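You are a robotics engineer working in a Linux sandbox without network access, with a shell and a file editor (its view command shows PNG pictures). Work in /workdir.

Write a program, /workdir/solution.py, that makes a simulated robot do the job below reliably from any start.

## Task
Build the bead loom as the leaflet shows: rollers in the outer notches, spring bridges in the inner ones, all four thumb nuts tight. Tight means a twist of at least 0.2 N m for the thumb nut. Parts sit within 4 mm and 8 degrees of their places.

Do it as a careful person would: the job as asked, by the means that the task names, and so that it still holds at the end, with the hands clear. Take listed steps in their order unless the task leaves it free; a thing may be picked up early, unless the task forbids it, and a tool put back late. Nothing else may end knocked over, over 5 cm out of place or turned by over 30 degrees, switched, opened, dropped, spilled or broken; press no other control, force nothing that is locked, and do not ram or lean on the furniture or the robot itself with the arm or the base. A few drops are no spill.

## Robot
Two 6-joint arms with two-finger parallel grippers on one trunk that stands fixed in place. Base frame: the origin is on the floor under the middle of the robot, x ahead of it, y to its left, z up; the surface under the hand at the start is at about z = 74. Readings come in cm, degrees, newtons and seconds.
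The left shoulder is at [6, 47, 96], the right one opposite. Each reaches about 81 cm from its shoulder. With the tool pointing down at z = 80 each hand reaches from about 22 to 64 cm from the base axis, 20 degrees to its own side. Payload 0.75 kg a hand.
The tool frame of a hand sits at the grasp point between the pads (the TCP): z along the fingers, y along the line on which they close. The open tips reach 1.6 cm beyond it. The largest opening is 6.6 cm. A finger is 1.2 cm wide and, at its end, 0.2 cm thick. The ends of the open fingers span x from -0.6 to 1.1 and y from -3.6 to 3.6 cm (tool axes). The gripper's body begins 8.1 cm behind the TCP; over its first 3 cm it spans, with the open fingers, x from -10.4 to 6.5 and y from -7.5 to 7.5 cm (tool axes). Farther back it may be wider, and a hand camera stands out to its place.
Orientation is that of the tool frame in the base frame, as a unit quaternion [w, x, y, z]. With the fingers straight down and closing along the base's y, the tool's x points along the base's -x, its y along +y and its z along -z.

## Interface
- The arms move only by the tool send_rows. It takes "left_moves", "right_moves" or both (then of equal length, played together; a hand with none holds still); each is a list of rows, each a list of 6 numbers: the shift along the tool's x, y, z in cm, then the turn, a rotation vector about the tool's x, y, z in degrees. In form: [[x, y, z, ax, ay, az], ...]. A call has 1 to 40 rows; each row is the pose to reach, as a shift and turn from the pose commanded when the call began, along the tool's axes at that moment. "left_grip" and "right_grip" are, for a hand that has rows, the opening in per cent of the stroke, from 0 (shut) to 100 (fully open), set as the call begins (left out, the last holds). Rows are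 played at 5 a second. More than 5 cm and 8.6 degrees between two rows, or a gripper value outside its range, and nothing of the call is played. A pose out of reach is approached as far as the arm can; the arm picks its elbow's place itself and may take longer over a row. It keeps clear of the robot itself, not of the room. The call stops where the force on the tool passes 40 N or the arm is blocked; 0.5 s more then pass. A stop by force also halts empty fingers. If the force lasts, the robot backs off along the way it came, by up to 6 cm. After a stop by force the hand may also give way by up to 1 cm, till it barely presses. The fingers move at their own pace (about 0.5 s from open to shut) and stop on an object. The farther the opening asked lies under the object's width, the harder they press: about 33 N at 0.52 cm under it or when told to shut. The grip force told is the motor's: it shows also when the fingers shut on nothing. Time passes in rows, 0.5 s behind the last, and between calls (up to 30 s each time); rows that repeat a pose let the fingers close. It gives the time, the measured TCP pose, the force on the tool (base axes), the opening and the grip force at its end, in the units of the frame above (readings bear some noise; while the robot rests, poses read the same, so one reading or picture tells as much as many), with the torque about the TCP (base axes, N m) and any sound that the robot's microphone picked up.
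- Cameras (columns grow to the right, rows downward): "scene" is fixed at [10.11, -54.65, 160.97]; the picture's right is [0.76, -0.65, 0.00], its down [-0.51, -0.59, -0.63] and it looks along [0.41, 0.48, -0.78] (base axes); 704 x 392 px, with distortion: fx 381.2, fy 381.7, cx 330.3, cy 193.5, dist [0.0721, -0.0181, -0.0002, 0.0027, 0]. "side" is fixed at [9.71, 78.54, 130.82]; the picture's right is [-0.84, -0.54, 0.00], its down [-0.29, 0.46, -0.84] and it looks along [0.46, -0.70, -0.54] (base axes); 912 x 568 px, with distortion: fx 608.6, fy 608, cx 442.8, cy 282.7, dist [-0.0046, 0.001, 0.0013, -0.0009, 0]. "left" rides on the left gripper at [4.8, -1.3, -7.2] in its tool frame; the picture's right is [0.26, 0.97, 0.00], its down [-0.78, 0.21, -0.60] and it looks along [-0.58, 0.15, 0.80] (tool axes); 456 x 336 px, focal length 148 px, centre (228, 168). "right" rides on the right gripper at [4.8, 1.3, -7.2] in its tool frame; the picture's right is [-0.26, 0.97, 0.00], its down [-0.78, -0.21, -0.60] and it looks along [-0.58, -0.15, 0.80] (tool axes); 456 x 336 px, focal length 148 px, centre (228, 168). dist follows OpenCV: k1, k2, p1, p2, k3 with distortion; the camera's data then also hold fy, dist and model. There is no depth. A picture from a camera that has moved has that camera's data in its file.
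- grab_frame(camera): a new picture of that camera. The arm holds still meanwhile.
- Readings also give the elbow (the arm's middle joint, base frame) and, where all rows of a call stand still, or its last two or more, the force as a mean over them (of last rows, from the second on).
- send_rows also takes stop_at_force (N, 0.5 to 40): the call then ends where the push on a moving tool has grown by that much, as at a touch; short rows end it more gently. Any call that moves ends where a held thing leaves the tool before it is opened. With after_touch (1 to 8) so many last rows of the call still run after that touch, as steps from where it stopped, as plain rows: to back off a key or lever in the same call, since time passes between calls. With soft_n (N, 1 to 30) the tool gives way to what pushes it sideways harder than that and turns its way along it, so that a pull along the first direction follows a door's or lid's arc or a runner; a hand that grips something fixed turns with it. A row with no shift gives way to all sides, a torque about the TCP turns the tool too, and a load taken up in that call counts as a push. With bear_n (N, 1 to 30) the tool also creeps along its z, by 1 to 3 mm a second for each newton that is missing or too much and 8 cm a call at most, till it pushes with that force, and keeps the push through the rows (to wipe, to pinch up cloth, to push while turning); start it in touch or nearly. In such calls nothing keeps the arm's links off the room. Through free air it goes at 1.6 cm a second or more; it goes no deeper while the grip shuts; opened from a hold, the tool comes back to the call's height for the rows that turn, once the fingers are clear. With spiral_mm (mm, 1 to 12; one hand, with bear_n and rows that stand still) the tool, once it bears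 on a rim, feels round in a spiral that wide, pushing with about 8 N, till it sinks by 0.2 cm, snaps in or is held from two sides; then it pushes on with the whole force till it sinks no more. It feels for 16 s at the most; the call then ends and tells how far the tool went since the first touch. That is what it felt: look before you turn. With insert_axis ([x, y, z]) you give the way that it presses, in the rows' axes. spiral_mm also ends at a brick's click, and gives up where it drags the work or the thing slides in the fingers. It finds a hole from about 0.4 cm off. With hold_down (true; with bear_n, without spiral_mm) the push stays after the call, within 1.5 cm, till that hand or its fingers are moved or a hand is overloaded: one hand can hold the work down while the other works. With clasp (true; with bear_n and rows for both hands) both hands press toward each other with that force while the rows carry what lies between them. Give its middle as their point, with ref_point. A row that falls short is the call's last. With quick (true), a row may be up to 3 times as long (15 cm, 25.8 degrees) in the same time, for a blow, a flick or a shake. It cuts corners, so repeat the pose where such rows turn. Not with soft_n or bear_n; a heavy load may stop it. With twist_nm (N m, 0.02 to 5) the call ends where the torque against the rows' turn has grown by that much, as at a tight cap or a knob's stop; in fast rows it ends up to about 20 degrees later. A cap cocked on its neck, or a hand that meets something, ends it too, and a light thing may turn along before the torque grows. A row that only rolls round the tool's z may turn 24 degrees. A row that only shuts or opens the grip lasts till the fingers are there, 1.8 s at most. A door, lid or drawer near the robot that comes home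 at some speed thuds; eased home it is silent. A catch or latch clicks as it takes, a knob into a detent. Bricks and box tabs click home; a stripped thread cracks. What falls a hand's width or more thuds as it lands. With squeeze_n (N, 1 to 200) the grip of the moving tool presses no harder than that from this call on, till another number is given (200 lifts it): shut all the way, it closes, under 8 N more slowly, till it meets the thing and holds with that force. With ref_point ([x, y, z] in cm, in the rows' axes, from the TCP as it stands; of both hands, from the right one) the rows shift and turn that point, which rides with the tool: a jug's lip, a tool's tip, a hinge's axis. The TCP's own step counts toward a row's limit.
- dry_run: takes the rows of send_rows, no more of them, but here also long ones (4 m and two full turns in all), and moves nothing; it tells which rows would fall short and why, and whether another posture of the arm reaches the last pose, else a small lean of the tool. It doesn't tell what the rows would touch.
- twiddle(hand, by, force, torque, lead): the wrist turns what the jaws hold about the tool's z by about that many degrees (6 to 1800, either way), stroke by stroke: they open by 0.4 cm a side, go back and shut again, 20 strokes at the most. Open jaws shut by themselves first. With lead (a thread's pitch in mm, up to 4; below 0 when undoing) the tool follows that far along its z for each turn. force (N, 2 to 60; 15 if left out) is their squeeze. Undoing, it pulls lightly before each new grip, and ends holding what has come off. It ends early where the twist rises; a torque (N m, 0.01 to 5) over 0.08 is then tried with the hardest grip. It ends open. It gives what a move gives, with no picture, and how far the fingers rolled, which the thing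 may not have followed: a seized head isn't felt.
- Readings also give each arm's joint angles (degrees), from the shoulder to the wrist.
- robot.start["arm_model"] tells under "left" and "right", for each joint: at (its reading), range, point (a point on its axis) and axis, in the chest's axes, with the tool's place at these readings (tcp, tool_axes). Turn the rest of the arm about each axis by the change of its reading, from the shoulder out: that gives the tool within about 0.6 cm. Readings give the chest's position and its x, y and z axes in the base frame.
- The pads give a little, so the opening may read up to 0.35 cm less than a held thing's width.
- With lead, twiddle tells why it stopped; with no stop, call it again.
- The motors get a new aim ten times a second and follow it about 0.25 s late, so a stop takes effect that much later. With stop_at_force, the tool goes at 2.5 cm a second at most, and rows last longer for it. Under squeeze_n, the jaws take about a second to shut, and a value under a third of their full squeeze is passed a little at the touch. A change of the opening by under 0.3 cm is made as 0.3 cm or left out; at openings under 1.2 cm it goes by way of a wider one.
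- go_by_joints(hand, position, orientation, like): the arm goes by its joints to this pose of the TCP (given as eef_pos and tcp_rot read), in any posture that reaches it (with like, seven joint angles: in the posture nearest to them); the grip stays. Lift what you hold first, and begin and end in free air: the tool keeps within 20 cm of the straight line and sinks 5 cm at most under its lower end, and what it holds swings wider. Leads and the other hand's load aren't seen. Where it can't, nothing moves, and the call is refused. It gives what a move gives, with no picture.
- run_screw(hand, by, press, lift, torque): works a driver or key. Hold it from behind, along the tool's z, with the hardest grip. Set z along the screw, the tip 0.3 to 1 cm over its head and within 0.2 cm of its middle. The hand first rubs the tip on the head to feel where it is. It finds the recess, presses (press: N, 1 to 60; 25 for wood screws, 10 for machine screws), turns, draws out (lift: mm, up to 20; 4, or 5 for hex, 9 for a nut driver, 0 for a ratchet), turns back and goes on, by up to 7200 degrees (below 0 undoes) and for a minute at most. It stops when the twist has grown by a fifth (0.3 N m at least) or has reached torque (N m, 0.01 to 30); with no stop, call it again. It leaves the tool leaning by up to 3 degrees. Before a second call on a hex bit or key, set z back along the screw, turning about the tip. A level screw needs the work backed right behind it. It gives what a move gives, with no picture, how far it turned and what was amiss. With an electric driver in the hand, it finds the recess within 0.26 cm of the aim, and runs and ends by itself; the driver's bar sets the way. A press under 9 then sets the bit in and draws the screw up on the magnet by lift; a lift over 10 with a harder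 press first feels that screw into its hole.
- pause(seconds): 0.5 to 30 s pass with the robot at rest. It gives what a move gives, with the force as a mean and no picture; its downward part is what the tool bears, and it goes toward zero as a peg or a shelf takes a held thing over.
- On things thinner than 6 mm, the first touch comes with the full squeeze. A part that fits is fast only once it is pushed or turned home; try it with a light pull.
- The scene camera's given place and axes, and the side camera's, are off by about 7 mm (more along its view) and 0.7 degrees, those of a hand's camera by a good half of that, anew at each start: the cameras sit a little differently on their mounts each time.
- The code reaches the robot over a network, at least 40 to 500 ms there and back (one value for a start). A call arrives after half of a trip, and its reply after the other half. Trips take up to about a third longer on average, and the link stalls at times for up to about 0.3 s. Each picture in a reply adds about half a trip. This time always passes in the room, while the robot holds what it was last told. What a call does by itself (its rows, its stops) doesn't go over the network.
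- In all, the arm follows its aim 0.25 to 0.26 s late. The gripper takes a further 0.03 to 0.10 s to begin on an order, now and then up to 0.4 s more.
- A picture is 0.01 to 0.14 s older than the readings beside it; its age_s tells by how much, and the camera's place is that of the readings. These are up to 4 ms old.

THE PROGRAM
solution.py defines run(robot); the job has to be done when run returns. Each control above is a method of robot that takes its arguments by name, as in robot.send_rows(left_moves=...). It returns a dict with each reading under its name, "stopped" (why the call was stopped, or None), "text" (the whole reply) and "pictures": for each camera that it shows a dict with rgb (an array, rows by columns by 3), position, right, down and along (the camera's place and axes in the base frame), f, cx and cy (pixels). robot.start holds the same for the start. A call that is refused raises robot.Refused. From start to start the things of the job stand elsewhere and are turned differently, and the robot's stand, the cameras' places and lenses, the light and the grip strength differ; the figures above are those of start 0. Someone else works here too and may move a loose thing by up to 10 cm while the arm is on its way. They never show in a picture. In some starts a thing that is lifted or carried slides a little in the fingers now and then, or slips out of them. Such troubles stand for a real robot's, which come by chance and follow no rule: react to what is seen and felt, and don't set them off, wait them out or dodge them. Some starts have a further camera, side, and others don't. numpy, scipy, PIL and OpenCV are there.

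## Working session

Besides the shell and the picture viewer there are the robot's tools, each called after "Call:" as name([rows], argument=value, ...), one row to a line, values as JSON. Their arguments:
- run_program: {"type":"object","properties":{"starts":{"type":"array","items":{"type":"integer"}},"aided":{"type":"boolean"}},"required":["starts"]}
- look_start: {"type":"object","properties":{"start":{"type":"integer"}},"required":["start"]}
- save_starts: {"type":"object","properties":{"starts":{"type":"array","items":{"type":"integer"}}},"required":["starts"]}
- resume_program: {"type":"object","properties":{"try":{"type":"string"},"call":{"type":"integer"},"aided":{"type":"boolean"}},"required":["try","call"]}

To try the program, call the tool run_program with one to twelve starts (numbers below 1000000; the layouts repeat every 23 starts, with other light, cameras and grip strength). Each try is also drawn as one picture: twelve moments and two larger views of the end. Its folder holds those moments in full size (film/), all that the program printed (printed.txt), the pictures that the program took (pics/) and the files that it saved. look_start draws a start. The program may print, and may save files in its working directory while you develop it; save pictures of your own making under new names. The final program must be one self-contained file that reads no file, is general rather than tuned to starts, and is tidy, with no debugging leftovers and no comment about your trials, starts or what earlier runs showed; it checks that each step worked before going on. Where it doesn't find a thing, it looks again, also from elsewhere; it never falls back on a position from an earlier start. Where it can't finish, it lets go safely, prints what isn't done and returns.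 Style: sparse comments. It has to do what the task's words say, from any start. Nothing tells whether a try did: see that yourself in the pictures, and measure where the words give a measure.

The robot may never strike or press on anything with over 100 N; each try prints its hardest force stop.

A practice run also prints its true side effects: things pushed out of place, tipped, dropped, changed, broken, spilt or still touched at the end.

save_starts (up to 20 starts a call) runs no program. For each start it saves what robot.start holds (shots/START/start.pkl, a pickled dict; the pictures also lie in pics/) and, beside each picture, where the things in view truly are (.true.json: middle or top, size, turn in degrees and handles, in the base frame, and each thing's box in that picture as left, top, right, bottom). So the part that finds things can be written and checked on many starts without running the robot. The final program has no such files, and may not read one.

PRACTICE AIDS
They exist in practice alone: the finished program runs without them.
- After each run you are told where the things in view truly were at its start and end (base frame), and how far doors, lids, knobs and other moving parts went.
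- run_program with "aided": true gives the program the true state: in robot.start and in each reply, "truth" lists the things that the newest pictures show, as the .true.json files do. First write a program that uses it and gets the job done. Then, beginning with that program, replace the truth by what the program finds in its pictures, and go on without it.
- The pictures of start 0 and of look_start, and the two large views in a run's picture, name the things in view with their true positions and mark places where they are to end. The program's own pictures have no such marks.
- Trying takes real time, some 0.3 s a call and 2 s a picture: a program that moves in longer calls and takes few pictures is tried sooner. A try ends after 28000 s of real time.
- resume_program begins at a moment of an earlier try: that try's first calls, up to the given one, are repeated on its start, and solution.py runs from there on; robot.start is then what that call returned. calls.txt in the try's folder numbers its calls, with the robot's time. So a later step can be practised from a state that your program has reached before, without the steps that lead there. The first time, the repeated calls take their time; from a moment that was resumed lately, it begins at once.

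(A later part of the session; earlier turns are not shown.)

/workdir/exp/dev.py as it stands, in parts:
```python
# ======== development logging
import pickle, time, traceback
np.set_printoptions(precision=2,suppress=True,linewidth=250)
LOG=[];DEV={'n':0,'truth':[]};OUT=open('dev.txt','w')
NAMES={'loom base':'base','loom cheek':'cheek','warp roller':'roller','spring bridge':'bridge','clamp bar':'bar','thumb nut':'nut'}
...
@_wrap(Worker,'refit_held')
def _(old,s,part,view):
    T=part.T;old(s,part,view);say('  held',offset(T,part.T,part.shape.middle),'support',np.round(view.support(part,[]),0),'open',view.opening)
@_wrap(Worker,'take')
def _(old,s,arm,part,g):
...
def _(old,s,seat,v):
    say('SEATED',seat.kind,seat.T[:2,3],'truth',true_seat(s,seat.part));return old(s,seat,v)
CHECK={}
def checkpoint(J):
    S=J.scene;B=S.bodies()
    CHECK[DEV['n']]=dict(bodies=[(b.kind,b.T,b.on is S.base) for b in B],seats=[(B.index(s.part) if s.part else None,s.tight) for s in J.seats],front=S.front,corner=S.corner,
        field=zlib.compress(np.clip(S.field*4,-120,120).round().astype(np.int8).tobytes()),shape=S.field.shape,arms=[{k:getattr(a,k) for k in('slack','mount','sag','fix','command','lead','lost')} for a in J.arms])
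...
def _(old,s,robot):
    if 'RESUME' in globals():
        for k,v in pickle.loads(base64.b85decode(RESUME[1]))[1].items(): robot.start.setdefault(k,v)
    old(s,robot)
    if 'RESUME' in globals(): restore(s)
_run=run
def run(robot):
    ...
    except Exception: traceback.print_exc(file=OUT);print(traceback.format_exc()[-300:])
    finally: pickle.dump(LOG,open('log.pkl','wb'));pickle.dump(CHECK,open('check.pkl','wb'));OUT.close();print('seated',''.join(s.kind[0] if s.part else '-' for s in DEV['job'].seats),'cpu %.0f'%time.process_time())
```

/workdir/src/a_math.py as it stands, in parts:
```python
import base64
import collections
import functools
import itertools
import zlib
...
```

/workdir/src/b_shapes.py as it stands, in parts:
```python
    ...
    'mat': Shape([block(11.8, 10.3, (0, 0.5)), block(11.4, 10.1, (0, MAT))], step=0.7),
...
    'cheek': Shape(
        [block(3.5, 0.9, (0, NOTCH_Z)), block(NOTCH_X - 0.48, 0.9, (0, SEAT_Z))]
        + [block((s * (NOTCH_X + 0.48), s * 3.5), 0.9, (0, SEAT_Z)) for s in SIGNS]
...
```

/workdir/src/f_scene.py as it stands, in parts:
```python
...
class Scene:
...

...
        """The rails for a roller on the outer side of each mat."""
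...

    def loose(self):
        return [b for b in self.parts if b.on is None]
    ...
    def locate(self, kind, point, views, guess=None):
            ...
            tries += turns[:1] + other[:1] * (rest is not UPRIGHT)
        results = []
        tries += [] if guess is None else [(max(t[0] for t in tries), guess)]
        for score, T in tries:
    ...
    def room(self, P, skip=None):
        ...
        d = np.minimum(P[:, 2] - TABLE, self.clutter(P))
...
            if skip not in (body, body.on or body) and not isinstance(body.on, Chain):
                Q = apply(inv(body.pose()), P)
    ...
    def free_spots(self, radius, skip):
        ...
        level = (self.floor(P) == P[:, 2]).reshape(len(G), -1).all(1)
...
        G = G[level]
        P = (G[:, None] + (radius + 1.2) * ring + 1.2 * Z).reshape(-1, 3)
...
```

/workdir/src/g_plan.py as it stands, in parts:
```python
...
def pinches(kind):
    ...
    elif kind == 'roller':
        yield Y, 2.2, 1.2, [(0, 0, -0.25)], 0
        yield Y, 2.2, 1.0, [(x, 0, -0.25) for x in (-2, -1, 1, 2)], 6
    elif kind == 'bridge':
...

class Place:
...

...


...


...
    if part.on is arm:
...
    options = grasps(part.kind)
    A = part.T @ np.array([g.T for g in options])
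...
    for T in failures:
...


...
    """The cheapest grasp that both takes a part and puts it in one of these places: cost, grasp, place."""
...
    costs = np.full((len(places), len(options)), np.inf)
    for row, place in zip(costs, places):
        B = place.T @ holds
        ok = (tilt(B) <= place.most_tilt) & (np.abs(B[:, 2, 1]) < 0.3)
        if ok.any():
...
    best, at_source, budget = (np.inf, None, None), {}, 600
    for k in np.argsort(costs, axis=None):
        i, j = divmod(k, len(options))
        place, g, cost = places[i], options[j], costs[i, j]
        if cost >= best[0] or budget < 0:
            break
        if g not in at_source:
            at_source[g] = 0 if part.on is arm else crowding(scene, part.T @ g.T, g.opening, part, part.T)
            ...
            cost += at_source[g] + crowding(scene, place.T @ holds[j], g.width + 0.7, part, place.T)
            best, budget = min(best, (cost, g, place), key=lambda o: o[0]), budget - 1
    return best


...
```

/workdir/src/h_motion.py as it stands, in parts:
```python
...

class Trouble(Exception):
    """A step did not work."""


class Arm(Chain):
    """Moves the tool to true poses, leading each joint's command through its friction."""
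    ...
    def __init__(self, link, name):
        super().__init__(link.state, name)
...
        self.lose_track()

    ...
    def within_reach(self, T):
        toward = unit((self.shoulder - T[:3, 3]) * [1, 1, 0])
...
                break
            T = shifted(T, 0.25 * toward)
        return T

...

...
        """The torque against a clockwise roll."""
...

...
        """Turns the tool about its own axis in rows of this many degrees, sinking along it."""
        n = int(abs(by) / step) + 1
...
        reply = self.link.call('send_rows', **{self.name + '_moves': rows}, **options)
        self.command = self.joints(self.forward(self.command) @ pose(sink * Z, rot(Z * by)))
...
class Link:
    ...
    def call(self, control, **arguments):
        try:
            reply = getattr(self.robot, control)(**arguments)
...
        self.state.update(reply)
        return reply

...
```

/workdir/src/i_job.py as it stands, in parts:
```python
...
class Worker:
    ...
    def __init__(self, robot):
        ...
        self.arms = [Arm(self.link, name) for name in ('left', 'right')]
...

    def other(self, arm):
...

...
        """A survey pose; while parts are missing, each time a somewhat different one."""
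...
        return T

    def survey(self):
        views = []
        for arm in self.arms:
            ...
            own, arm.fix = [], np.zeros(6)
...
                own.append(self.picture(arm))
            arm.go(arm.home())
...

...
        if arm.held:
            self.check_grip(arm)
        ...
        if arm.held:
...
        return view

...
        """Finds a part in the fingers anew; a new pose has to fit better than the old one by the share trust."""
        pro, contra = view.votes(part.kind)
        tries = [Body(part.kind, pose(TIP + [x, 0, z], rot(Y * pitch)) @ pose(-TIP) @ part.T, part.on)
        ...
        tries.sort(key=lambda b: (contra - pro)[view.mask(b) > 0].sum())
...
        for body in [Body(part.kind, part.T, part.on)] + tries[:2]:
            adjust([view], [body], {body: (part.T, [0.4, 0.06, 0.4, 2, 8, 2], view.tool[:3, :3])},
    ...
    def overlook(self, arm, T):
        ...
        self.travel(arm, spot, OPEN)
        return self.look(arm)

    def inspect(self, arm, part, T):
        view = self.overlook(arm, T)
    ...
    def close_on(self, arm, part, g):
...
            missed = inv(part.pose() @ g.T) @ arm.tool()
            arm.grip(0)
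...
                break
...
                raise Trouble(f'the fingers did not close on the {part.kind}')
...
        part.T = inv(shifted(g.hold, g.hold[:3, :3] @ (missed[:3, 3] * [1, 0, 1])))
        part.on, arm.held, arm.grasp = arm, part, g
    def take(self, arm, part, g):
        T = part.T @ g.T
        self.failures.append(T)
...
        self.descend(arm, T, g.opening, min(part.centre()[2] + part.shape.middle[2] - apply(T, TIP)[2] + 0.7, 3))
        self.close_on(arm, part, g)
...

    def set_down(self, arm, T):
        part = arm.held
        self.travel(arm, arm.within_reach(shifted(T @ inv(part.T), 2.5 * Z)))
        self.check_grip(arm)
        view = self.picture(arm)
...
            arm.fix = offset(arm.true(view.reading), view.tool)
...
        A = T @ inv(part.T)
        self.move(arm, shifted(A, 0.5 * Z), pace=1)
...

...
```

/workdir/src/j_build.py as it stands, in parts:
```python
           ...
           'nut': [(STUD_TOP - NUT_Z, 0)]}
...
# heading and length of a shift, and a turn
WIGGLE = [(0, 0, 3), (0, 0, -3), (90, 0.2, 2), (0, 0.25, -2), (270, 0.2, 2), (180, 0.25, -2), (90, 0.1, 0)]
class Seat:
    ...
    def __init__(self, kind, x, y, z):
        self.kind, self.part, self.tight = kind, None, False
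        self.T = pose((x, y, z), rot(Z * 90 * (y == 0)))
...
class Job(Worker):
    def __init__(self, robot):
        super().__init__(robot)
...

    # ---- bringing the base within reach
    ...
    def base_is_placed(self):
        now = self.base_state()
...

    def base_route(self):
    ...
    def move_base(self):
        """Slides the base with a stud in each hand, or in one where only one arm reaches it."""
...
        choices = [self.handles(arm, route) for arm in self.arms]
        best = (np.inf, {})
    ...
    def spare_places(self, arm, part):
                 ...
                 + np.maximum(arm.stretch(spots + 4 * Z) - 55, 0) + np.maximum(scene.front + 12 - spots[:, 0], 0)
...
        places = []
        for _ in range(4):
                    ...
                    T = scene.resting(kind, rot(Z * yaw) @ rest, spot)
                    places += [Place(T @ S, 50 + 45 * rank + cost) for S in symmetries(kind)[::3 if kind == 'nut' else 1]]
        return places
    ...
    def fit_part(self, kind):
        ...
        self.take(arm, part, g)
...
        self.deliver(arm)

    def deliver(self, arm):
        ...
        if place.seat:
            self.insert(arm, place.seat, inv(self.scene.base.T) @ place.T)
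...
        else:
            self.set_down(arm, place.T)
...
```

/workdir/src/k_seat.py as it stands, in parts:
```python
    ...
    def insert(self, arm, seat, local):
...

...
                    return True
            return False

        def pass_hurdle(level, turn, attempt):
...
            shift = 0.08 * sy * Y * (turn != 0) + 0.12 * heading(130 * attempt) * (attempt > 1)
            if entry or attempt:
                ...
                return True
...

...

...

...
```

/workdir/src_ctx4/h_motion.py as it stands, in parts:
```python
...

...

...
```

```bash
cd /workdir && cp -r src src_ctx4 && python3 - <<'E'
def sub(p,*pairs):
    s=open(p).read()
    for a,b in pairs:
        assert s.count(a)==1,(p,a,s.count(a))
        s=s.replace(a,b)
    open(p,'w').write(s)

sub('src/b_shapes.py',("""    'cheek': Shape(
""","""    'chocks': Shape([block((s * 1.15, s * 1.45), 2.0, (0, 0.7)) for s in SIGNS]),
    'cheek': Shape(
"""))

sub('src/f_scene.py',
("""    def loose(self):""","""    def chocks(self):
        \"\"\"The rails for a roller on the outer side of each mat.\"\"\"
        middle = sum(m.T[1, 3] for m in self.mats) / 2
        return [Body('chocks', m.T @ pose([-3.9, 7.5 * np.sign(m.T[1, 3] - middle), MAT])) for m in self.mats]

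    def loose(self):"""),
("""        for body in self.bodies():
            if skip not in""","""        for body in self.bodies() + self.chocks():
            if skip not in"""),
("""        for mat in self.mats:
            level &= np.abs(np.abs(apply(inv(mat.T), G)[:, 1]) - 7.5).clip(2) ** 2 \\
                + (apply(inv(mat.T), G)[:, 0] + 4.2) ** 2 > (radius + 4) ** 2
""","""        for chocks in self.chocks():
            level &= np.linalg.norm(G - chocks.centre(), axis=1) > radius + 4
"""))

sub('src/g_plan.py',
("[(0, 0, -0.4)], 0","[(0, 0, -0.25)], 0"),
("[(x, 0, -0.3) for x in (-2, -1, 1, 2)]","[(x, 0, -0.25) for x in (-2, -1, 1, 2)]"))
s=open('src/g_plan.py').read()
i=s.index('class Place:')
s=s[:i]+'''class Place:
    """Where a part may be put: a seat, a spot from which it can be taken anew, or the other hand's grasp."""

    def __init__(self, T, cost=0, most_tilt=55, seat=None, grasp=None):
        self.T, self.cost, self.most_tilt, self.seat, self.grasp = T, cost, most_tilt, seat, grasp


def awkwardness(arm, T):
    return arm.strain(T) + 0.2 * tilt(T) + 0.004 * tilt(T) ** 2


def takings(arm, part, failures):
    """The grasps in which an arm can take a part, their costs, and the tool's poses on the part."""
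    if part.on is arm:
        return [arm.grasp], np.zeros(1), inv(part.T)[None]
    options = grasps(part.kind)
    A = part.T @ np.array([g.T for g in options])
    costs = awkwardness(arm, A) + [g.cost for g in options]
    for T in failures:
        costs += 15 * (np.abs(A - T).max((1, 2)) < 0.6)
    keep = np.flatnonzero(np.isfinite(costs) & (tilt(A) < 64) & (np.abs(A[:, 2, 1]) < 0.65))
    return [options[i] for i in keep], costs[keep], np.array([options[i].hold for i in keep]).reshape(-1, 4, 4)


def best_plan(scene, arm, part, places, failures):
    """The cheapest grasp that both takes a part and puts it in one of these places: cost, grasp, place."""
    options, first, holds = takings(arm, part, failures)
    costs = np.full((len(places), len(options)), np.inf)
    for row, place in zip(costs, places):
        B = place.T @ holds
        ok = (tilt(B) <= place.most_tilt) & (np.abs(B[:, 2, 1]) < 0.3)
        if ok.any():
            row[ok] = first[ok] + place.cost + awkwardness(arm, B[ok])
    best, at_source, budget = (np.inf, None, None), {}, 600
    for k in np.argsort(costs, axis=None):
        i, j = divmod(k, len(options))
        place, g, cost = places[i], options[j], costs[i, j]
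        if cost >= best[0] or budget < 0:
            break
        if g not in at_source:
            at_source[g] = 0 if part.on is arm else crowding(scene, part.T @ g.T, g.opening, part, part.T)
            budget -= 0.25
        if cost + at_source[g] < best[0]:
            cost += at_source[g] + crowding(scene, place.T @ holds[j], g.width + 0.7, part, place.T)
            best, budget = min(best, (cost, g, place), key=lambda o: o[0]), budget - 1
    return best


def best_meeting(giver, hold, opening, taker, kind):
    """The cost and the place in the air at which the other hand takes a held part by its sides, from its top."""
    best = (np.inf, None)
    for g in grasps(kind):
        if abs(g.T[2, 1]) > 0.01 or tilt(g.T) > 35 or g.cost > 6 or angle(g.T[:3, 2], hold[:3, 2]) < 60:
            continue
        spare = hand_gap(hold, opening, g.T, g.opening)
        cost = 0.3 * tilt(g.T) + 25 * max(0.5 - spare, 0)
        if spare > -1.5 and cost < best[0]:
            axes = frame(hold[:3, 2] - g.T[:3, 2], hold[:3, 2] + g.T[:3, 2])
            turns = [rot(v) @ frame(-giver.side * Y, -Z) @ axes.T for v in itertools.product((-15, 0, 15), (0, -20, -40), [0])]
            H = np.array([pose([x, y, TABLE + 17], R) for R in turns for x in (36, 42) for y in (-6, 0, 6)])
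            costs = cost + giver.strain(H @ hold) + taker.strain(H @ g.T) + taker.strain(H @ g.T @ pose(-6 * Z))
            if costs.min() < best[0]:
                best = (costs.min(), Place(H[costs.argmin()], grasp=g))
    return best


def best_handover(scene, giver, taker, part, failures):
    """Like best_plan, for a part that one hand can't turn upright."""
    options, first, holds = takings(giver, part, failures)
    best, budget = (np.inf, None, None), 30
    for j in np.argsort(first)[:400]:
        g = options[j]
        cost = 150 + first[j] + (0 if part.on is giver else crowding(scene, part.T @ g.T, g.opening, part, part.T))
        if cost < best[0] and budget:
            more, place = best_meeting(giver, holds[j], g.opening, taker, part.kind)
            best, budget = min(best, (cost + more, g, place), key=lambda o: o[0]), budget - 1
    return best
'''
open('src/g_plan.py','w').write(s)

sub('src/h_motion.py',
("""class Arm(Chain):""","""class Trouble(Exception):
    \"\"\"A step did not work.\"\"\"


class Arm(Chain):"""),
("""    def roll(self, by, step, sink=0.0, **options):
        \"\"\"Turns the tool about its own axis in rows of this many degrees, sinking along it.\"\"\"
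        n = int(abs(by) / step) + 1
        rows = [[0, 0, float(sink * t), 0, 0, float(by * t)] for t in np.arange(1, n + 1) / n]
""","""    def twist(self):
        \"\"\"The torque against a clockwise roll.\"\"\"
        return -self.reading()[:3, 2] @ self.read('wrist_torque')

    def roll(self, by, step, sink=0.0, hold=0, **options):
        \"\"\"Turns the tool about its own axis in rows of this many degrees, sinking along it.\"\"\"
        n = int(abs(by) / step) + 1
        rows = [[0, 0, float(sink * t), 0, 0, float(by * t)] for t in np.minimum(np.arange(1, n + hold + 1) / n, 1)]
"""),
("""        reply = getattr(self.robot, control)(**arguments)
""","""        try:
            reply = getattr(self.robot, control)(**arguments)
        except self.robot.Refused as refusal:
            raise Trouble(f'the robot refused a call: {refusal}') from refusal
"""),
("""        while self.joints(self.wanted(T))[2] < self.LIMITS[0, 2] - 4:
            T = shifted(T, 0.25 * toward)
""","""        for _ in range(80):
            if self.joints(self.wanted(T))[2] >= self.LIMITS[0, 2] - 4:
                break
            T = shifted(T, 0.25 * toward)
"""))

sub('src/i_job.py',
("""class Trouble(Exception):
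    \"\"\"A step did not work.\"\"\"


""",""),
("""        self.scene, self.failures = None, []
""","""        self.scene, self.failures, self.random = None, [], np.random.default_rng(0)
"""),
("""    def survey(self):
        views = []""","""    def viewpoint(self, arm, x, y, z, yaw, lean):
        \"\"\"A survey pose; while parts are missing, each time a somewhat different one.\"\"\"
        T = pose([x, arm.side * y, z + 3 * bool(self.scene and y < 30)], downward(arm.side * yaw) @ rot(Y * -lean))
        for _ in range(20 if self.scene and len(self.scene.parts) < sum(COUNTS.values()) else 0):
            other = screw(T, self.random.uniform(-1, 1, 6) * [5, 6, 1.5, 6, 6, 30], T[:3, 3])
            if arm.strain(other) < 12 and self.scene.room(apply(other, hand_points(OPEN)[0])).min() > 6:
                return other
        return T

    def survey(self):
        views = []"""),
("""            for x, y, z, yaw, lean in SURVEY:
                T = pose([x, arm.side * y, z], downward(arm.side * yaw) @ rot(Y * -lean))
                arm.go(shifted(T, 3 * Z * bool(self.scene and y < 30)))
""","""            for row in SURVEY:
                arm.go(self.viewpoint(arm, *row), grip=OPEN)
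"""),
("""    def look(self, arm):
""","""    def look(self, arm, trust=0.12):
"""),
("self.refit_held(arm.held, view)","self.refit_held(arm.held, view, trust)"),
("""    def refit_held(self, part, view):
        pro, contra""","""    def refit_held(self, part, view, trust):
        \"\"\"Finds a part in the fingers anew; a new pose has to fit better than the old one by the share trust.\"\"\"
        pro, contra"""),
("""        results = []
        for body in [Body(part.kind, part.T, part.on)] + tries[:2]:""","""        found, length = view.support(part, [])
        results = [(found + (trust - 0.4) * length, part.T)]
        for body in [Body(part.kind, part.T, part.on)] + tries[:2]:"""),
("""        missed = inv(part.pose() @ g.T) @ arm.tool()
        arm.grip(0)
        if not g.width - 0.5 < arm.read('opening') < g.width + 0.7:
            raise Trouble(f'the fingers did not close on the {part.kind}')
""","""        for again in (True, False):
            missed = inv(part.pose() @ g.T) @ arm.tool()
            arm.grip(0)
            if -0.45 < arm.read('opening') - g.width < 0.3:
                break
            wide = arm.read('opening') > g.width
            arm.grip(g.opening)
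            if not (wide and again):
                raise Trouble(f'the fingers did not close on the {part.kind}')
            arm.rise(0.25)
"""),
("""    def set_down(self, arm, T):
        part = arm.held
        self.travel(arm, arm.within_reach(shifted(T @ inv(part.T), 2.5 * Z)))
        self.look(arm)
""","""    def set_down(self, arm, T):
        part = arm.held
        self.travel(arm, arm.within_reach(shifted(T @ inv(part.T), 2.5 * Z)))
        self.check_grip(arm)
        view = self.picture(arm)
        if self.scene.update(view):
            arm.fix = offset(arm.true(view.reading), view.tool)
        self.refit_held(part, view, 0.06)
"""))
s=open('src/i_job.py').read()
s+='''
    def hand_over(self, giver, place):
        part, taker, g = giver.held, self.other(giver), place.grasp
        self.park(taker)
        self.travel(giver, place.T @ inv(part.T))
        self.move(giver, place.T @ inv(part.T))
        seen = Body(part.kind, part.pose())
        self.travel(taker, seen.T @ g.T @ pose(-12 * Z), OPEN)
        for back, spread, reaches in ((6, 0.8, [16, 12, 9, 6, 4, 3, 2]), (3.5, 0.3, [7, 5, 3, 2])):
            self.move(taker, seen.T @ g.T @ pose(-back * Z), pace=1.5)
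            view = self.picture(taker)
            view.tool = taker.tool()
            adjust([view], [seen], {seen: (seen.T, [spread] * 3 + [4 * spread] * 3, np.eye(3))}, reaches, play=0)
            found, length = view.support(seen, [])
            if found < 0.3 * length:
                raise Trouble(f'the other hand does not see the {part.kind}')
        self.move(taker, seen.T @ g.T, pace=0.8, grip=g.opening + 0.6)
        taker.settle(seen.T @ g.T, 0.2, tries=2)
        self.check_grip(giver)
        self.close_on(taker, seen, g)
        part.on, part.T, taker.held, giver.held = taker, seen.T, part, None
        giver.grip(giver.read('opening') + 1.4)
        giver.go(giver.tool() @ pose(-7 * Z), pace=1.2)
        self.park(giver)
        self.look(taker, 0)
'''
open('src/i_job.py','w').write(s)

sub('src/j_build.py',
("""        self.seats = all_seats()
""","""        self.seats, self.detours, self.base_moves = all_seats(), 0, 0
"""),
("""        return self.base_stretch(now) < 57.3 and abs(abs(now[2]) - 90) < 25
""","""        lenient = bool(self.scene.seated()) or self.base_moves > 2
        return self.base_stretch(now) < 57.3 + 1.7 * lenient and abs(abs(now[2]) - 90) < 25 + 15 * lenient
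"""),
("""        route = self.base_route()
""","""        route, self.base_moves = self.base_route(), self.base_moves + 1
"""),
("""                 + 0.05 * np.linalg.norm(spots - part.centre(), axis=1) + 2 * np.maximum(3 - scene.clutter(spots + 9 * Z) / 4, 0))
""","""                 + 0.05 * np.linalg.norm(spots - part.centre(), axis=1) + np.maximum(6 - scene.clutter(spots + 9 * Z) / 2, 0)
                 + 3 * (spots[:, 2] == TABLE) + 15 * (spots[:, 2] > TABLE + MAT) + 10 * self.detours)
"""),
("Place(T @ S, 50 + 45 * rank + cost, 55)","Place(T @ S, 50 + 45 * rank + cost)"),
("""                       key=lambda o: o[0])
        return best
""","""                       key=lambda o: o[0])
        if best[0] == np.inf > enough:
            best = best_handover(self.scene, arm, self.other(arm), part, self.failures)
        return best
"""),
("""        self.look(arm)
        self.deliver(arm)
""","""        self.look(arm, 0)
        self.deliver(arm)
"""),
("""            self.insert(arm, place.seat, inv(self.scene.base.T) @ place.T)
        else:
            self.set_down(arm, place.T)
""","""            self.insert(arm, place.seat, inv(self.scene.base.T) @ place.T)
            self.detours = 0
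        elif place.grasp:
            self.hand_over(arm, place)
            self.deliver(self.other(arm))
        else:
            self.set_down(arm, place.T)
            self.detours += 1
"""))

sub('src/k_seat.py',
("""        def pass_hurdle(level, turn, attempt):
            entry = level == hurdles[0][0]
""","""        def push(level, turn, shift):
            for depth in (0.5, 0.85):
                self.move(arm, at(max(level - depth, 0.15 - 0.6 * depth), turn, shift), pace=0.25, free=False)
                if height() < level - 0.3:
                    return True
            return False

        def pass_hurdle(level, turn, attempt):
            entry = level == HURDLES[kind][0][0]
"""),
("""            goal = max(level - 0.5, -0.1)
            self.move(arm, at(goal, turn, shift), pace=0.25, free=False)
            if height() > level - 0.27 and entry and sy:
                arm.stay(2, bear_n=6, spiral_mm=4, insert_axis=(-arm.tool()[2, :3]).tolist())
                self.look(arm)
            elif height() > level - 0.27:
                self.move(arm, *[at(goal, turn + t, r * heading(a)) for a, r, t in WIGGLE], at(goal, turn), free=False)
            return height() < level - 0.27
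""","""            if push(level, turn, shift):
                return True
            if entry and sy:
                arm.stay(2, bear_n=6, spiral_mm=4, insert_axis=(-arm.tool()[2, :3]).tolist())
            else:
                goal = max(level - 0.55, -0.15)
                self.move(arm, *[at(goal, turn + t, r * heading(a)) for a, r, t in WIGGLE], at(goal, turn), free=False)
            self.look(arm)
            return height() < level - 0.27
"""),
("""                if not any(pass_hurdle(level, turn, attempt) for attempt in range(5)):
""","""                if height() > level - 0.27 and not any(pass_hurdle(level, turn, attempt) for attempt in range(4)):
"""),
("""            self.move(arm, shifted(arm.tool(), 0.5 * Z), pace=0.5)
            hurdles = [h for h in hurdles if h[0] < 2] or hurdles
""","""            self.move(arm, shifted(arm.tool(), 0.6 * Z), pace=0.5)
            self.look(arm, 0.04)
"""),
("""        self.check_seat(seat, self.look(arm))

    def check_seat(self, seat, view):
        pass
""","""        self.check_seat(seat, [self.look(arm)])

    def seen_pose(self, part, views):
        \"\"\"Where the views show a seated part: as it should lie, or caught higher; None if it isn't there at all.\"\"\"
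        others, middle = [b for b in self.scene.bodies() if b is not part], apply(part.T, part.shape.middle)
        lifts = [(0, 0), (0.45, 0), (0.85, 0), (1.35, 0)] + [(0.45, s * 5) for s in SIGNS if part.kind != 'nut']
        results = []
        for lift, lean in lifts:
            body = Body(part.kind, screw(part.T, np.r_[lift * Z, lean * part.T[:3, 1]], middle), part.on)
            prior = (body.T, [0.12, 0.12, 0.08 + 0.1 * lift, 1.5, 1.5, 3], np.eye(3))
            adjust(views, [body], {body: prior}, [3, 2, 2], others, play=0)
            found, length = np.sum([v.support(body, others) for v in views], 0)
            results.append((found - (0.4 + 0.12 * (lift > 0)) * length, body.T))
        shares = [s for s in (self.scene.in_sight(part, v) for v in views) if s is not None]
        return None if shares and max(shares) < 0.15 else max(results, key=lambda r: r[0])[1]

    def check_seat(self, seat, views):
        \"\"\"Counts a part as loose again unless it sits in its seat.\"\"\"
        part = seat.part
        T = self.seen_pose(part, views)
        if T is None:
            seat.part = None
            self.scene.parts.remove(part)
        elif offset(part.T, T, part.shape.middle)[2] > 0.3:
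            seat.part, part.on, part.T = None, None, self.scene.base.T @ T
"""))
E
cat > src/l_nut.py <<'E'

    # ---- tightening a nut

    def tighten(self, seat):
        """Runs a nut down stroke by stroke, then twists it home in small steps."""
        nut, stud = seat.part, seat.T[:3, 3] * [1, 1, 0]
        arm = min(self.arms, key=lambda a: a.stretch(apply(self.scene.base.T, stud)))

        def over(height):
            T = pose(apply(self.scene.base.T, stud + (NUT_GRIP + height + TIP[2]) * Z), downward(0))
            return T @ pose(R=rot(Z * (-STROKE / 2 - arm.joints(arm.wanted(T))[5]))) @ pose(-0.08 * X)

        def regrip():
            self.look(arm)
            arm.settle(over(0), 0.12, TIP[2] * Z)
            arm.grip(0)
            if not 2.1 < arm.read('opening') < 2.8:
                raise Trouble('the fingers did not close on the nut')

        def let_go(wind_back):
            arm.grip(NUT_OPENING)
            arm.roll(wind_back, 24)

        def twist_home():
            regrip()
            twists = []
            while len(twists) < 8 and max(twists, default=0) < friction + 0.32:
                arm.roll(3, 3, hold=3)
                twists.append(arm.twist())
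            let_go(-3 * len(twists))
            return max(twists) - friction

        self.park(self.other(arm))
        self.travel(arm, arm.within_reach(over(2.8)), NUT_OPENING + 0.4)
        self.look(arm)
        arm.settle(over(1.5), 0.12, TIP[2] * Z)
        idle = []
        for _ in range(9):
            regrip()
            reply = arm.roll(STROKE, 14, PITCH * STROKE / 360, twist_nm=0.15)
            if reply['stopped']:
                break
            idle.append(arm.twist())
            nut.T[2, 3] = max(nut.T[2, 3] - PITCH * STROKE / 360, NUT_Z)
            let_go(-STROKE)
        else:
            let_go(0)
            arm.rise(4)
            nut.T[2, 3] = NUT_Z + THREAD
            raise Trouble('the nut turns without getting tight')
        friction = max(np.median(idle), 0) if idle else 0.05
        let_go(-STROKE / 2 - arm.joints(arm.reading())[5])
        twist = twist_home()
        for _ in range(3):
            if twist < 0.27:
                twist = max(twist, twist_home())
        arm.rise(3)
        nut.T[2, 3] = NUT_Z
        T = self.seen_pose(nut, [self.look(arm)])
        if T is None or T[2, 3] > NUT_Z + 0.35 or twist < 0.21:
            raise Trouble('the nut is not tight on its bar')
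        seat.tight = True
E
cat > src/m_run.py <<'E'

    # ---- the whole job

    def next_seat(self):
        return next((s for s in self.seats if not s.part or s.kind == 'nut' and not s.tight), None)

    def uncovered(self, seat):
        """Whether no part of a later step lies on this seat's part."""
        later = {'cheek': ('roller', 'bridge', 'bar'), 'roller': ('bar',), 'bridge': ('bar',), 'bar': ('nut',), 'nut': ()}
        return not any(s.part and s.kind in later[seat.kind] and np.hypot(*(s.T - seat.T)[:2, 3]) < 6 for s in self.seats)

    def review(self):
        """Surveys the table anew, and checks the seated parts that could still be taken out again."""
        self.survey()
        for seat in self.seats:
            if seat.part and self.uncovered(seat) and not seat.tight:
                self.check_seat(seat, nearest_views(self.scene.views, seat.part.centre(), 3))

    def free_hand(self, arm):
        """Puts down what a hand holds, and lifts the hand clear."""
        if arm.held:
            arm.rise(np.clip(SAFE + 3 - arm.held.centre()[2], 0, 10))
            self.check_grip(arm)
            part = arm.held
            place = best_plan(self.scene, arm, part, self.spare_places(arm, part), [])[2]
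            self.set_down(arm, place.T if place else arm.origin)
        else:
            arm.grip(max(arm.read('opening') + 0.8, 2.5))
            arm.rise(np.clip(SAFE + 3 - arm.tool()[2, 3], 0, 10))

    def free_hands(self):
        for arm in sorted(self.arms, key=lambda a: bool(a.held)):
            for _ in range(3):
                try:
                    self.free_hand(arm)
                    self.park(arm)
                    break
                except Trouble as trouble:
                    print('Again:', trouble)

    def step(self, seat):
        if not self.base_is_placed() and self.base_moves < 7:
            self.move_base()
        elif seat.part:
            self.tighten(seat)
        else:
            self.fit_part(seat.kind)

    def build(self):
        """Works through the seats in the leaflet's order; after a setback it frees the hands and looks again."""
        setbacks, lost = collections.Counter(), True
        for _ in range(90):
            seat = self.next_seat()
            if not seat or setbacks[seat.kind] > 7:
                break
            try:
                if lost:
                    self.review()
                    lost = False
                else:
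                    self.step(seat)
            except (Trouble, ValueError) as trouble:
                print('Again:', trouble)
                setbacks[seat.kind] += 1
                lost = True
                self.free_hands()

    def report(self):
        missing = collections.Counter(s.kind for s in self.seats if not s.part)
        left = [f'{n} {kind}(s) not in place' for kind, n in missing.items()]
        loose = sum(s.kind == 'nut' and not s.tight for s in self.seats)
        left += [f'{loose} nut(s) not tight'] * (loose > 0)
        return 'Not done: ' + ', '.join(left) if left else 'The loom is built and all four nuts are tight.'


def run(robot):
    job = Job(robot)
    try:
        job.build()
    finally:
        job.free_hands()
        print(job.report())
E
python3 - <<'E'
import os
os.chdir('/workdir')
def sub(p,*pairs):
    s=open(p).read()
    for a,b in pairs:
        assert s.count(a)==1,(p,a,s.count(a))
        s=s.replace(a,b)
    open(p,'w').write(s)
sub('src/a_math.py',("import functools\n","import collections\nimport functools\n"))
sub('src/j_build.py',("THREAD = 0.63\n","THREAD, PITCH = 0.63, 0.1\nNUT_GRIP, NUT_OPENING, STROKE = 8.4, 3.5, 324\n"))
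sub('src/h_motion.py',("""        self.link, self.sag, self.fix, self.held, self.grasp = link, np.zeros(6), np.zeros(6), None, None
""","""        self.link, self.sag, self.fix = link, np.zeros(6), np.zeros(6)
        self.held = self.grasp = self.origin = None
"""))
sub('src/i_job.py',("""        self.failures.append(T)
""","""        self.failures.append(T)
        arm.origin = part.T
"""),("""        part.on, part.T, taker.held, giver.held = taker, seen.T, part, None
""","""        part.on, part.T, taker.held, giver.held = taker, seen.T, part, None
        taker.origin = giver.origin
"""))
E
cat tools/lib.py | head -30
```

```text
import os; os.environ.setdefault('OPENBLAS_NUM_THREADS','1')
import sys,time
from common import *
for f in sorted(glob.glob('/workdir/src/[a-g]_*.py')): exec(compile(open(f).read(),f,'exec'))
np.set_printoptions(precision=2,suppress=True,linewidth=200)
from scipy.spatial import ConvexHull
SHAPES['leaflet']=Shape([block((0, 0.2), 21.0, (0, 29.8))], step=1.0)
KIND={'loom base':'base','loom cheek':'cheek','warp roller':'roller','spring bridge':'bridge','clamp bar':'bar','thumb nut':'nut'}
def finger_pieces(o):
    out=[]
    def sec(z,a,b,s,t=None):
        L=1.6-z;t=min(.16+.42*L,2.3) if t is None else t
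        return [[x,s*(o/2+y),z] for x in(a,b) for y in(.096*L,t)]
    for s in SIGNS:
        for pc in[[(1.6,-.146,.828),(-.3,-.817,1.216)],[(-.3,-.817,.22),(-5.2,-2.55,-1.55),(-5.7,-2.4,-1.7)],[(-.3,.22,1.216),(-4.,1.03,1.97)],[(-4.,1.03,1.97),(-4.3,1.07,2.15),(-5.0,1.9,3.1),(-5.7,1.8,3.1)],[(-5.55,-1.8,1.8),(-9,-1.8,1.8)]]:
            out.append(np.array(sum([sec(z,a,b,s) for z,a,b in pc],[])))
    return out
UV=np.stack(np.meshgrid(np.arange(456.),np.arange(336.)),-1)
def finger_depth(M,o,f=148.1):
    D=(np.concatenate([(UV-[228,168])/f,np.ones((336,456,1))],-1).reshape(-1,3)@M[:3,:3].T).astype('f');e=M[:3,3];best=np.full(len(D),np.inf,'f');lo=100*456
    for V in finger_pieces(o):
        eq=np.unique(ConvexHull(V).equations.round(5),axis=0).astype('f');den=D[lo:]@eq[:,:3].T;num=-(eq[:,:3]@e+eq[:,3]).astype('f');den[abs(den)<1e-7]=1e-7;t=num/den
        t0=np.where(den<0,t,0).max(1);t1=np.where(den>0,t,np.inf).min(1);best[lo:]=np.where(t0<t1,np.minimum(best[lo:],t0),best[lo:])
    return best.reshape(336,456)
def overlay(v,bodies,s=3,gamma=1):
    im=cv2.resize((255*(v.rgb/255)**gamma).astype(np.uint8),None,fx=s,fy=s,interpolation=cv2.INTER_CUBIC)
    for b in bodies:
        P,u,n,l,rim=v.edges(b,bodies);c=v.clear[u[:,1].astype(int),u[:,0].astype(int)]>.5
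        for (x,y),r in zip(((u+.5)*s-.5)[c],rim[c]): cv2.circle(im,(int(round(x)),int(round(y))),0 if s<3 else 1,(0,255,0) if r else (0,255,255),-1)
    return im
```

```bash
cd /workdir && cat > tools/ed.py <<'E'
import os
os.chdir('/workdir')
def sub(p,*pairs):
    s=open(p).read()
    for a,b in pairs:
        assert s.count(a)==1,(p,a,s.count(a))
        s=s.replace(a,b)
    open(p,'w').write(s)
E
PYTHONPATH=tools python3 - <<'E'
from ed import *
sub('src/j_build.py',("self.kind, self.part, self.tight = kind, None, False","self.kind, self.part, self.threaded, self.tight = kind, None, False, False"))
sub('src/k_seat.py',("elif offset(part.T, T, part.shape.middle)[2] > 0.3:","elif offset(part.T, T, part.shape.middle)[2] > 0.3 and not seat.threaded:"))
sub('src/l_nut.py',
("""        idle = []
""","""        idle, seat.threaded = [], True
"""),
("""        else:
            let_go(0)
            arm.rise(4)
            nut.T[2, 3] = NUT_Z + THREAD
            raise Trouble('the nut turns without getting tight')
""",""),
("""        if T is None or T[2, 3] > NUT_Z + 0.35 or twist < 0.21:
            raise Trouble('the nut is not tight on its bar')
        seat.tight = True
""","""        down = T is not None and T[2, 3] < NUT_Z + 0.35
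        seat.threaded, seat.tight = down or twist > 0.12, down and twist > 0.21
        if not seat.tight:
            raise Trouble('the nut is not tight on its bar')
"""),
("""        nut.T[2, 3] = NUT_Z
        T = self""","""        nut.T = shifted(nut.T, (NUT_Z - nut.T[2, 3]) * Z)
        T = self"""),
("""            nut.T[2, 3] = max(nut.T[2, 3] - PITCH * STROKE / 360, NUT_Z)
""","""            nut.T = shifted(nut.T, max(-PITCH * STROKE / 360, NUT_Z - nut.T[2, 3]) * Z)
"""))
sub('src/m_run.py',
("""    def free_hand(self, arm):
        \"\"\"Puts down what a hand holds, and lifts the hand clear.\"\"\"
        if arm.held:
            arm.rise(np.clip(SAFE + 3 - arm.held.centre()[2], 0, 10))
            self.check_grip(arm)
            part = arm.held
            place = best_plan(self.scene, arm, part, self.spare_places(arm, part), [])[2]
            self.set_down(arm, place.T if place else arm.origin)
        else:
            arm.grip(max(arm.read('opening') + 0.8, 2.5))
            arm.rise(np.clip(SAFE + 3 - arm.tool()[2, 3], 0, 10))
""","""    def free_hand(self, arm, blindly):
        \"\"\"Puts down what a hand holds, and lifts the hand clear.\"\"\"
        part = arm.held
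        if part and blindly:
            arm.rise(TABLE - part.centre()[2], pace=0.5, free=False, stop_at_force=12)
            self.release(arm)
        elif part:
            arm.rise(np.clip(SAFE + 3 - part.centre()[2], 0, 10))
            self.check_grip(arm)
            place = best_plan(self.scene, arm, part, self.spare_places(arm, part), [])[2]
            self.set_down(arm, place.T if place else arm.origin)
        elif arm.read('opening') < OPEN - 0.5:
            arm.grip(max(arm.read('opening') + 0.8, 2.5))
        if arm.tool()[2, 3] < SAFE + 1:
            arm.rise(SAFE + 2 - arm.tool()[2, 3])
"""),
("""            for _ in range(3):
                try:
                    self.free_hand(arm)
""","""            for blindly in (False, False, True, True):
                try:
                    self.free_hand(arm, blindly)
"""))
sub('exp/dev.py',
("""def _(old,s,part,view):
    T=part.T;old(s,part,view);say('  held',offset(T,part.T,part.shape.middle),'support',np.round(view.support(part,[]),0),'open',view.opening)
""","""def _(old,s,part,view,trust):
    T=part.T;old(s,part,view,trust);f=view.support(part,[])
    if part.T is not T or f[0]<.5*f[1]: say('  held',offset(T,part.T,part.shape.middle),'support',np.round(f,0),'open',view.opening)
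    if 'tool' not in view.entry: keep(s,view)
"""),
("""    say('SEATED',seat.kind,seat.T[:2,3],'truth',true_seat(s,seat.part));return old(s,seat,v)
""","""    part=seat.part;t=true_seat(s,part);old(s,seat,v)
    if len(v)==1 or not seat.part: say('SEATED' if seat.part else 'UNSEATED',seat.kind,seat.T[:2,3],'truth',t)
@_wrap(Job,'seen_pose')
def _(old,s,part,views):
    T=old(s,part,views);o=None if T is None else offset(part.T,T,part.shape.middle)
    if len(views)==1 or o is None or o[2]>.25: say('   seen',part.kind,o,np.round(views[0].support(part,s.scene.bodies())) if views else '')
    return T
@_wrap(Job,'free_hands')
def _(old,s):
    e=sys.exc_info()[1]
    if e: say('TROUBLE',e if isinstance(e,Trouble) else traceback.format_exc());DEV['tr'].append(str(e)[:40])
    old(s)
@_wrap(Arm,'twist')
def _(old,s): t=old(s);DEV['tw'].append(round(float(t),2));return t
@_wrap(Job,'tighten')
def _(old,s,seat):
    DEV['tw']=[];b=s.base_state()
    try: old(s,seat)
    finally: say('NUT',seat.T[:2,3],seat.tight,DEV['tw'],'base moved',s.base_state()-b,'truth',true_seat(s,seat.part))
@_wrap(Worker,'hand_over')
def _(old,s,arm,place):
    o=s.other(arm);say('HANDOVER',place.T[:3,3],'q',arm.joints(place.T@inv(arm.held.T)).round(),o.joints(place.T@place.grasp.T).round(),'gap %.1f'%hand_gap(inv(arm.held.T),arm.grasp.opening,place.grasp.T,place.grasp.opening));old(s,arm,place)
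@_wrap(Worker,'close_on')
def _(old,s,arm,part,g):
    try: old(s,arm,part,g)
    finally:
        if abs(arm.read('opening')-g.width+.1)>.12: say('  closed at',arm.read('opening'),'for',g.width)
"""),
("import pickle, time, traceback","import pickle, sys, time, traceback"),
("DEV={'n':0,'truth':[]}","DEV={'n':0,'truth':[],'tr':[],'tw':[]}"),
("'cpu %.0f'%time.process_time())","'cpu %.0f'%time.process_time())"),
("""    if 'RESUME' in globals(): restore(s)
""","""    if 'RESUME' in globals():
        restore(s);s.review=lambda:vars(s).pop('review')
"""),
("(B.index(s.part) if s.part else None,s.tight)","(B.index(s.part) if s.part in B else None,s.tight)"))
E
./build.sh exp/dev.py && cat tools/t_plan.py
```

```text
200801 solution.py
from off import *
for d in sys.argv[1:]:
    log=load(d);J=job_of(log);S=scene_of(J,log[:18]);t=time.time()
    r=J.base_route();print(d,'placed',J.base_is_placed(),r[0],r[len(r)//2],r[-1],len(r),'%.1f'%J.base_stretch(r[-1]),'%.1fs'%(time.time()-t));t=time.time()
    H=[J.handles(a,r) for a in J.arms];print([(len(h),max([o[0] for o in h]+[0])) for h in H],'%.1fs'%(time.time()-t))
    S.base.T=pose([*r[-1,:2],74],rot(Z*r[-1,2]))
    for b in S.loose():
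        t=time.time();(c,g,p),a=min(((J.plan(a,b),a) for a in J.arms),key=lambda o:o[0][0])
        print(' ',b.kind,b.centre().round(),b.T[2,:3].round(1),a.name,'%.0f'%c,g and (g.cost,round(tilt(b.T@g.T)),round(tilt(p.T@g.hold)),'seat' if p.seat else (p.T[:3,3].round(),p.T[2,:3].round())),'%.1fs'%(time.time()-t))
```

```bash
cd /workdir/tools && cat > t_chain.py <<'E'
from off import *
log=load('../runs/013_start1');J=job_of(log);es=[e for e in log if e.get('survey')][18:36];S=scene_of(J,es)
print(J.base_state(),[m.T[:3,3] for m in S.mats]);rng=np.random.default_rng(int(sys.argv[1]));S.parts=[]
for kind,rest,name in [('bridge',ON_SIDE,'side'),('cheek',ON_SIDE,'side'),('nut',ON_END,'edge'),('nut',UPSIDE_DOWN,'ud'),('cheek',UPSIDE_DOWN,'ud'),('bar',ON_SIDE,'side')]:
    for k in range(3):
        p=S.mats[k%2].T[:3,3]+rng.uniform(-1,1,3)*[9,4,0];b=Body(kind,S.resting(kind,rot(Z*rng.uniform(0,360))@rest,p));S.parts=[b];J.detours=0;t=time.time();txt=[]
        for i in range(5):
            (c,g,pl),a=min(((J.plan(a,b),a) for a in J.arms),key=lambda o:o[0][0])
            if not g: txt.append('NONE');break
            s='%s %.0f t%d'%(a.name[0],c,tilt(b.T@g.T))
            if pl.grasp:
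                o=J.other(a);s+=' HAND q %s %s gap %.1f tk %d'%(a.joints(pl.T@g.hold).round()[3:],o.joints(pl.T@pl.grasp.T).round()[3:],hand_gap(g.hold,g.opening,pl.grasp.T,pl.grasp.opening),tilt(pl.grasp.T))
                b.on,b.T,o.grasp=o,inv(pl.grasp.hold),pl.grasp;c,g,pl=J.plan(o,b,70);b.on=None;s+=' then %.0f'%c
            txt.append(s+' t%d '%tilt(pl.T@g.hold)+('seat' if pl.seat else '%s up%s'%(pl.T[:3,3].round(),pl.T[2,:3].round())))
            if pl.seat: break
            b.T=pl.T;J.detours+=1
        print(kind,name,p[:2].round(),' | '.join(txt),'%.0fs'%(time.time()-t))
E
python3 t_chain.py 0
```

```text
[34.46  6.15 83.76] [array([ 49.12, -20.28,  74.02]), array([48.68, 37.85, 73.99])]
bridge side [ 52. -22.] r 173 t20 HAND q [74. 44.  2.] [-31.  52.  -4.] gap 0.9 tk 10 then 5 t9 seat 3s
bridge side [54. 41.] l 170 t20 HAND q [-74.  44.  -2.] [31. 52.  4.] gap 0.9 tk 10 then 6 t9 seat 3s
bridge side [ 50. -17.] r 172 t20 HAND q [74. 44.  2.] [-31.  52.  -4.] gap 0.9 tk 10 then 5 t9 seat 3s
cheek side [ 56. -24.] r 148 t0 t0 [ 49. -18.  76.] up[0. 1. 0.] | r 100 t40 t49 seat 1s
cheek side [55. 38.] l 82 t50 t40 seat 0s
cheek side [ 41. -23.] r 84 t50 t40 seat 1s
nut edge [ 51. -21.] r 97 t0 t0 [ 49. -21.  76.] up[-1.  0.  0.] | r 106 t0 t0 [ 49. -21.  76.] up[-1.  0.  0.] | r 116 t0 t0 [ 49. -21.  76.] up[-1.  0.  0.] | r 126 t0 t0 [ 49. -21.  76.] up[-1.  0.  0.] | r 136 t0 t0 [ 49. -21.  76.] up[-1.  0.  0.] 1s
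nut edge [52. 39.] l 47 t42 t49 seat 0s
nut edge [ 43. -19.] r 43 t40 t50 seat 0s
nut ud [ 49. -17.] r 139 t40 t50 [ 48. -17.  76.] up[-1.  0.  0.] | r 43 t40 t50 seat 0s
nut ud [50. 36.] l 137 t40 t50 [50. 36. 76.] up[-0.  1.  0.] | l 42 t50 t40 seat 0s
nut ud [ 47. -17.] r 139 t40 t50 [ 42. -13.  76.] up[ 0. -1.  0.] | r 48 t42 t50 seat 1s
cheek ud [ 42. -18.] r 138 t40 t50 [ 45. -19.  78.] up[1. 0. 0.] | r 42 t40 t50 seat 0s
cheek ud [55. 34.] l 137 t50 t40 [43. 34. 78.] up[-1.  0.  0.] | l 80 t45 t49 seat 0s
cheek ud [ 48. -18.] r 155 t41 t50 [ 52. -21.  78.] up[-1.  0.  0.] | r 62 t40 t50 seat 0s
bar side [ 47. -23.] r 54 t50 t40 seat 0s
bar side [45. 39.] l 54 t50 t40 seat 0s
bar side [ 47. -23.] r 57 t40 t50 seat 0s
```

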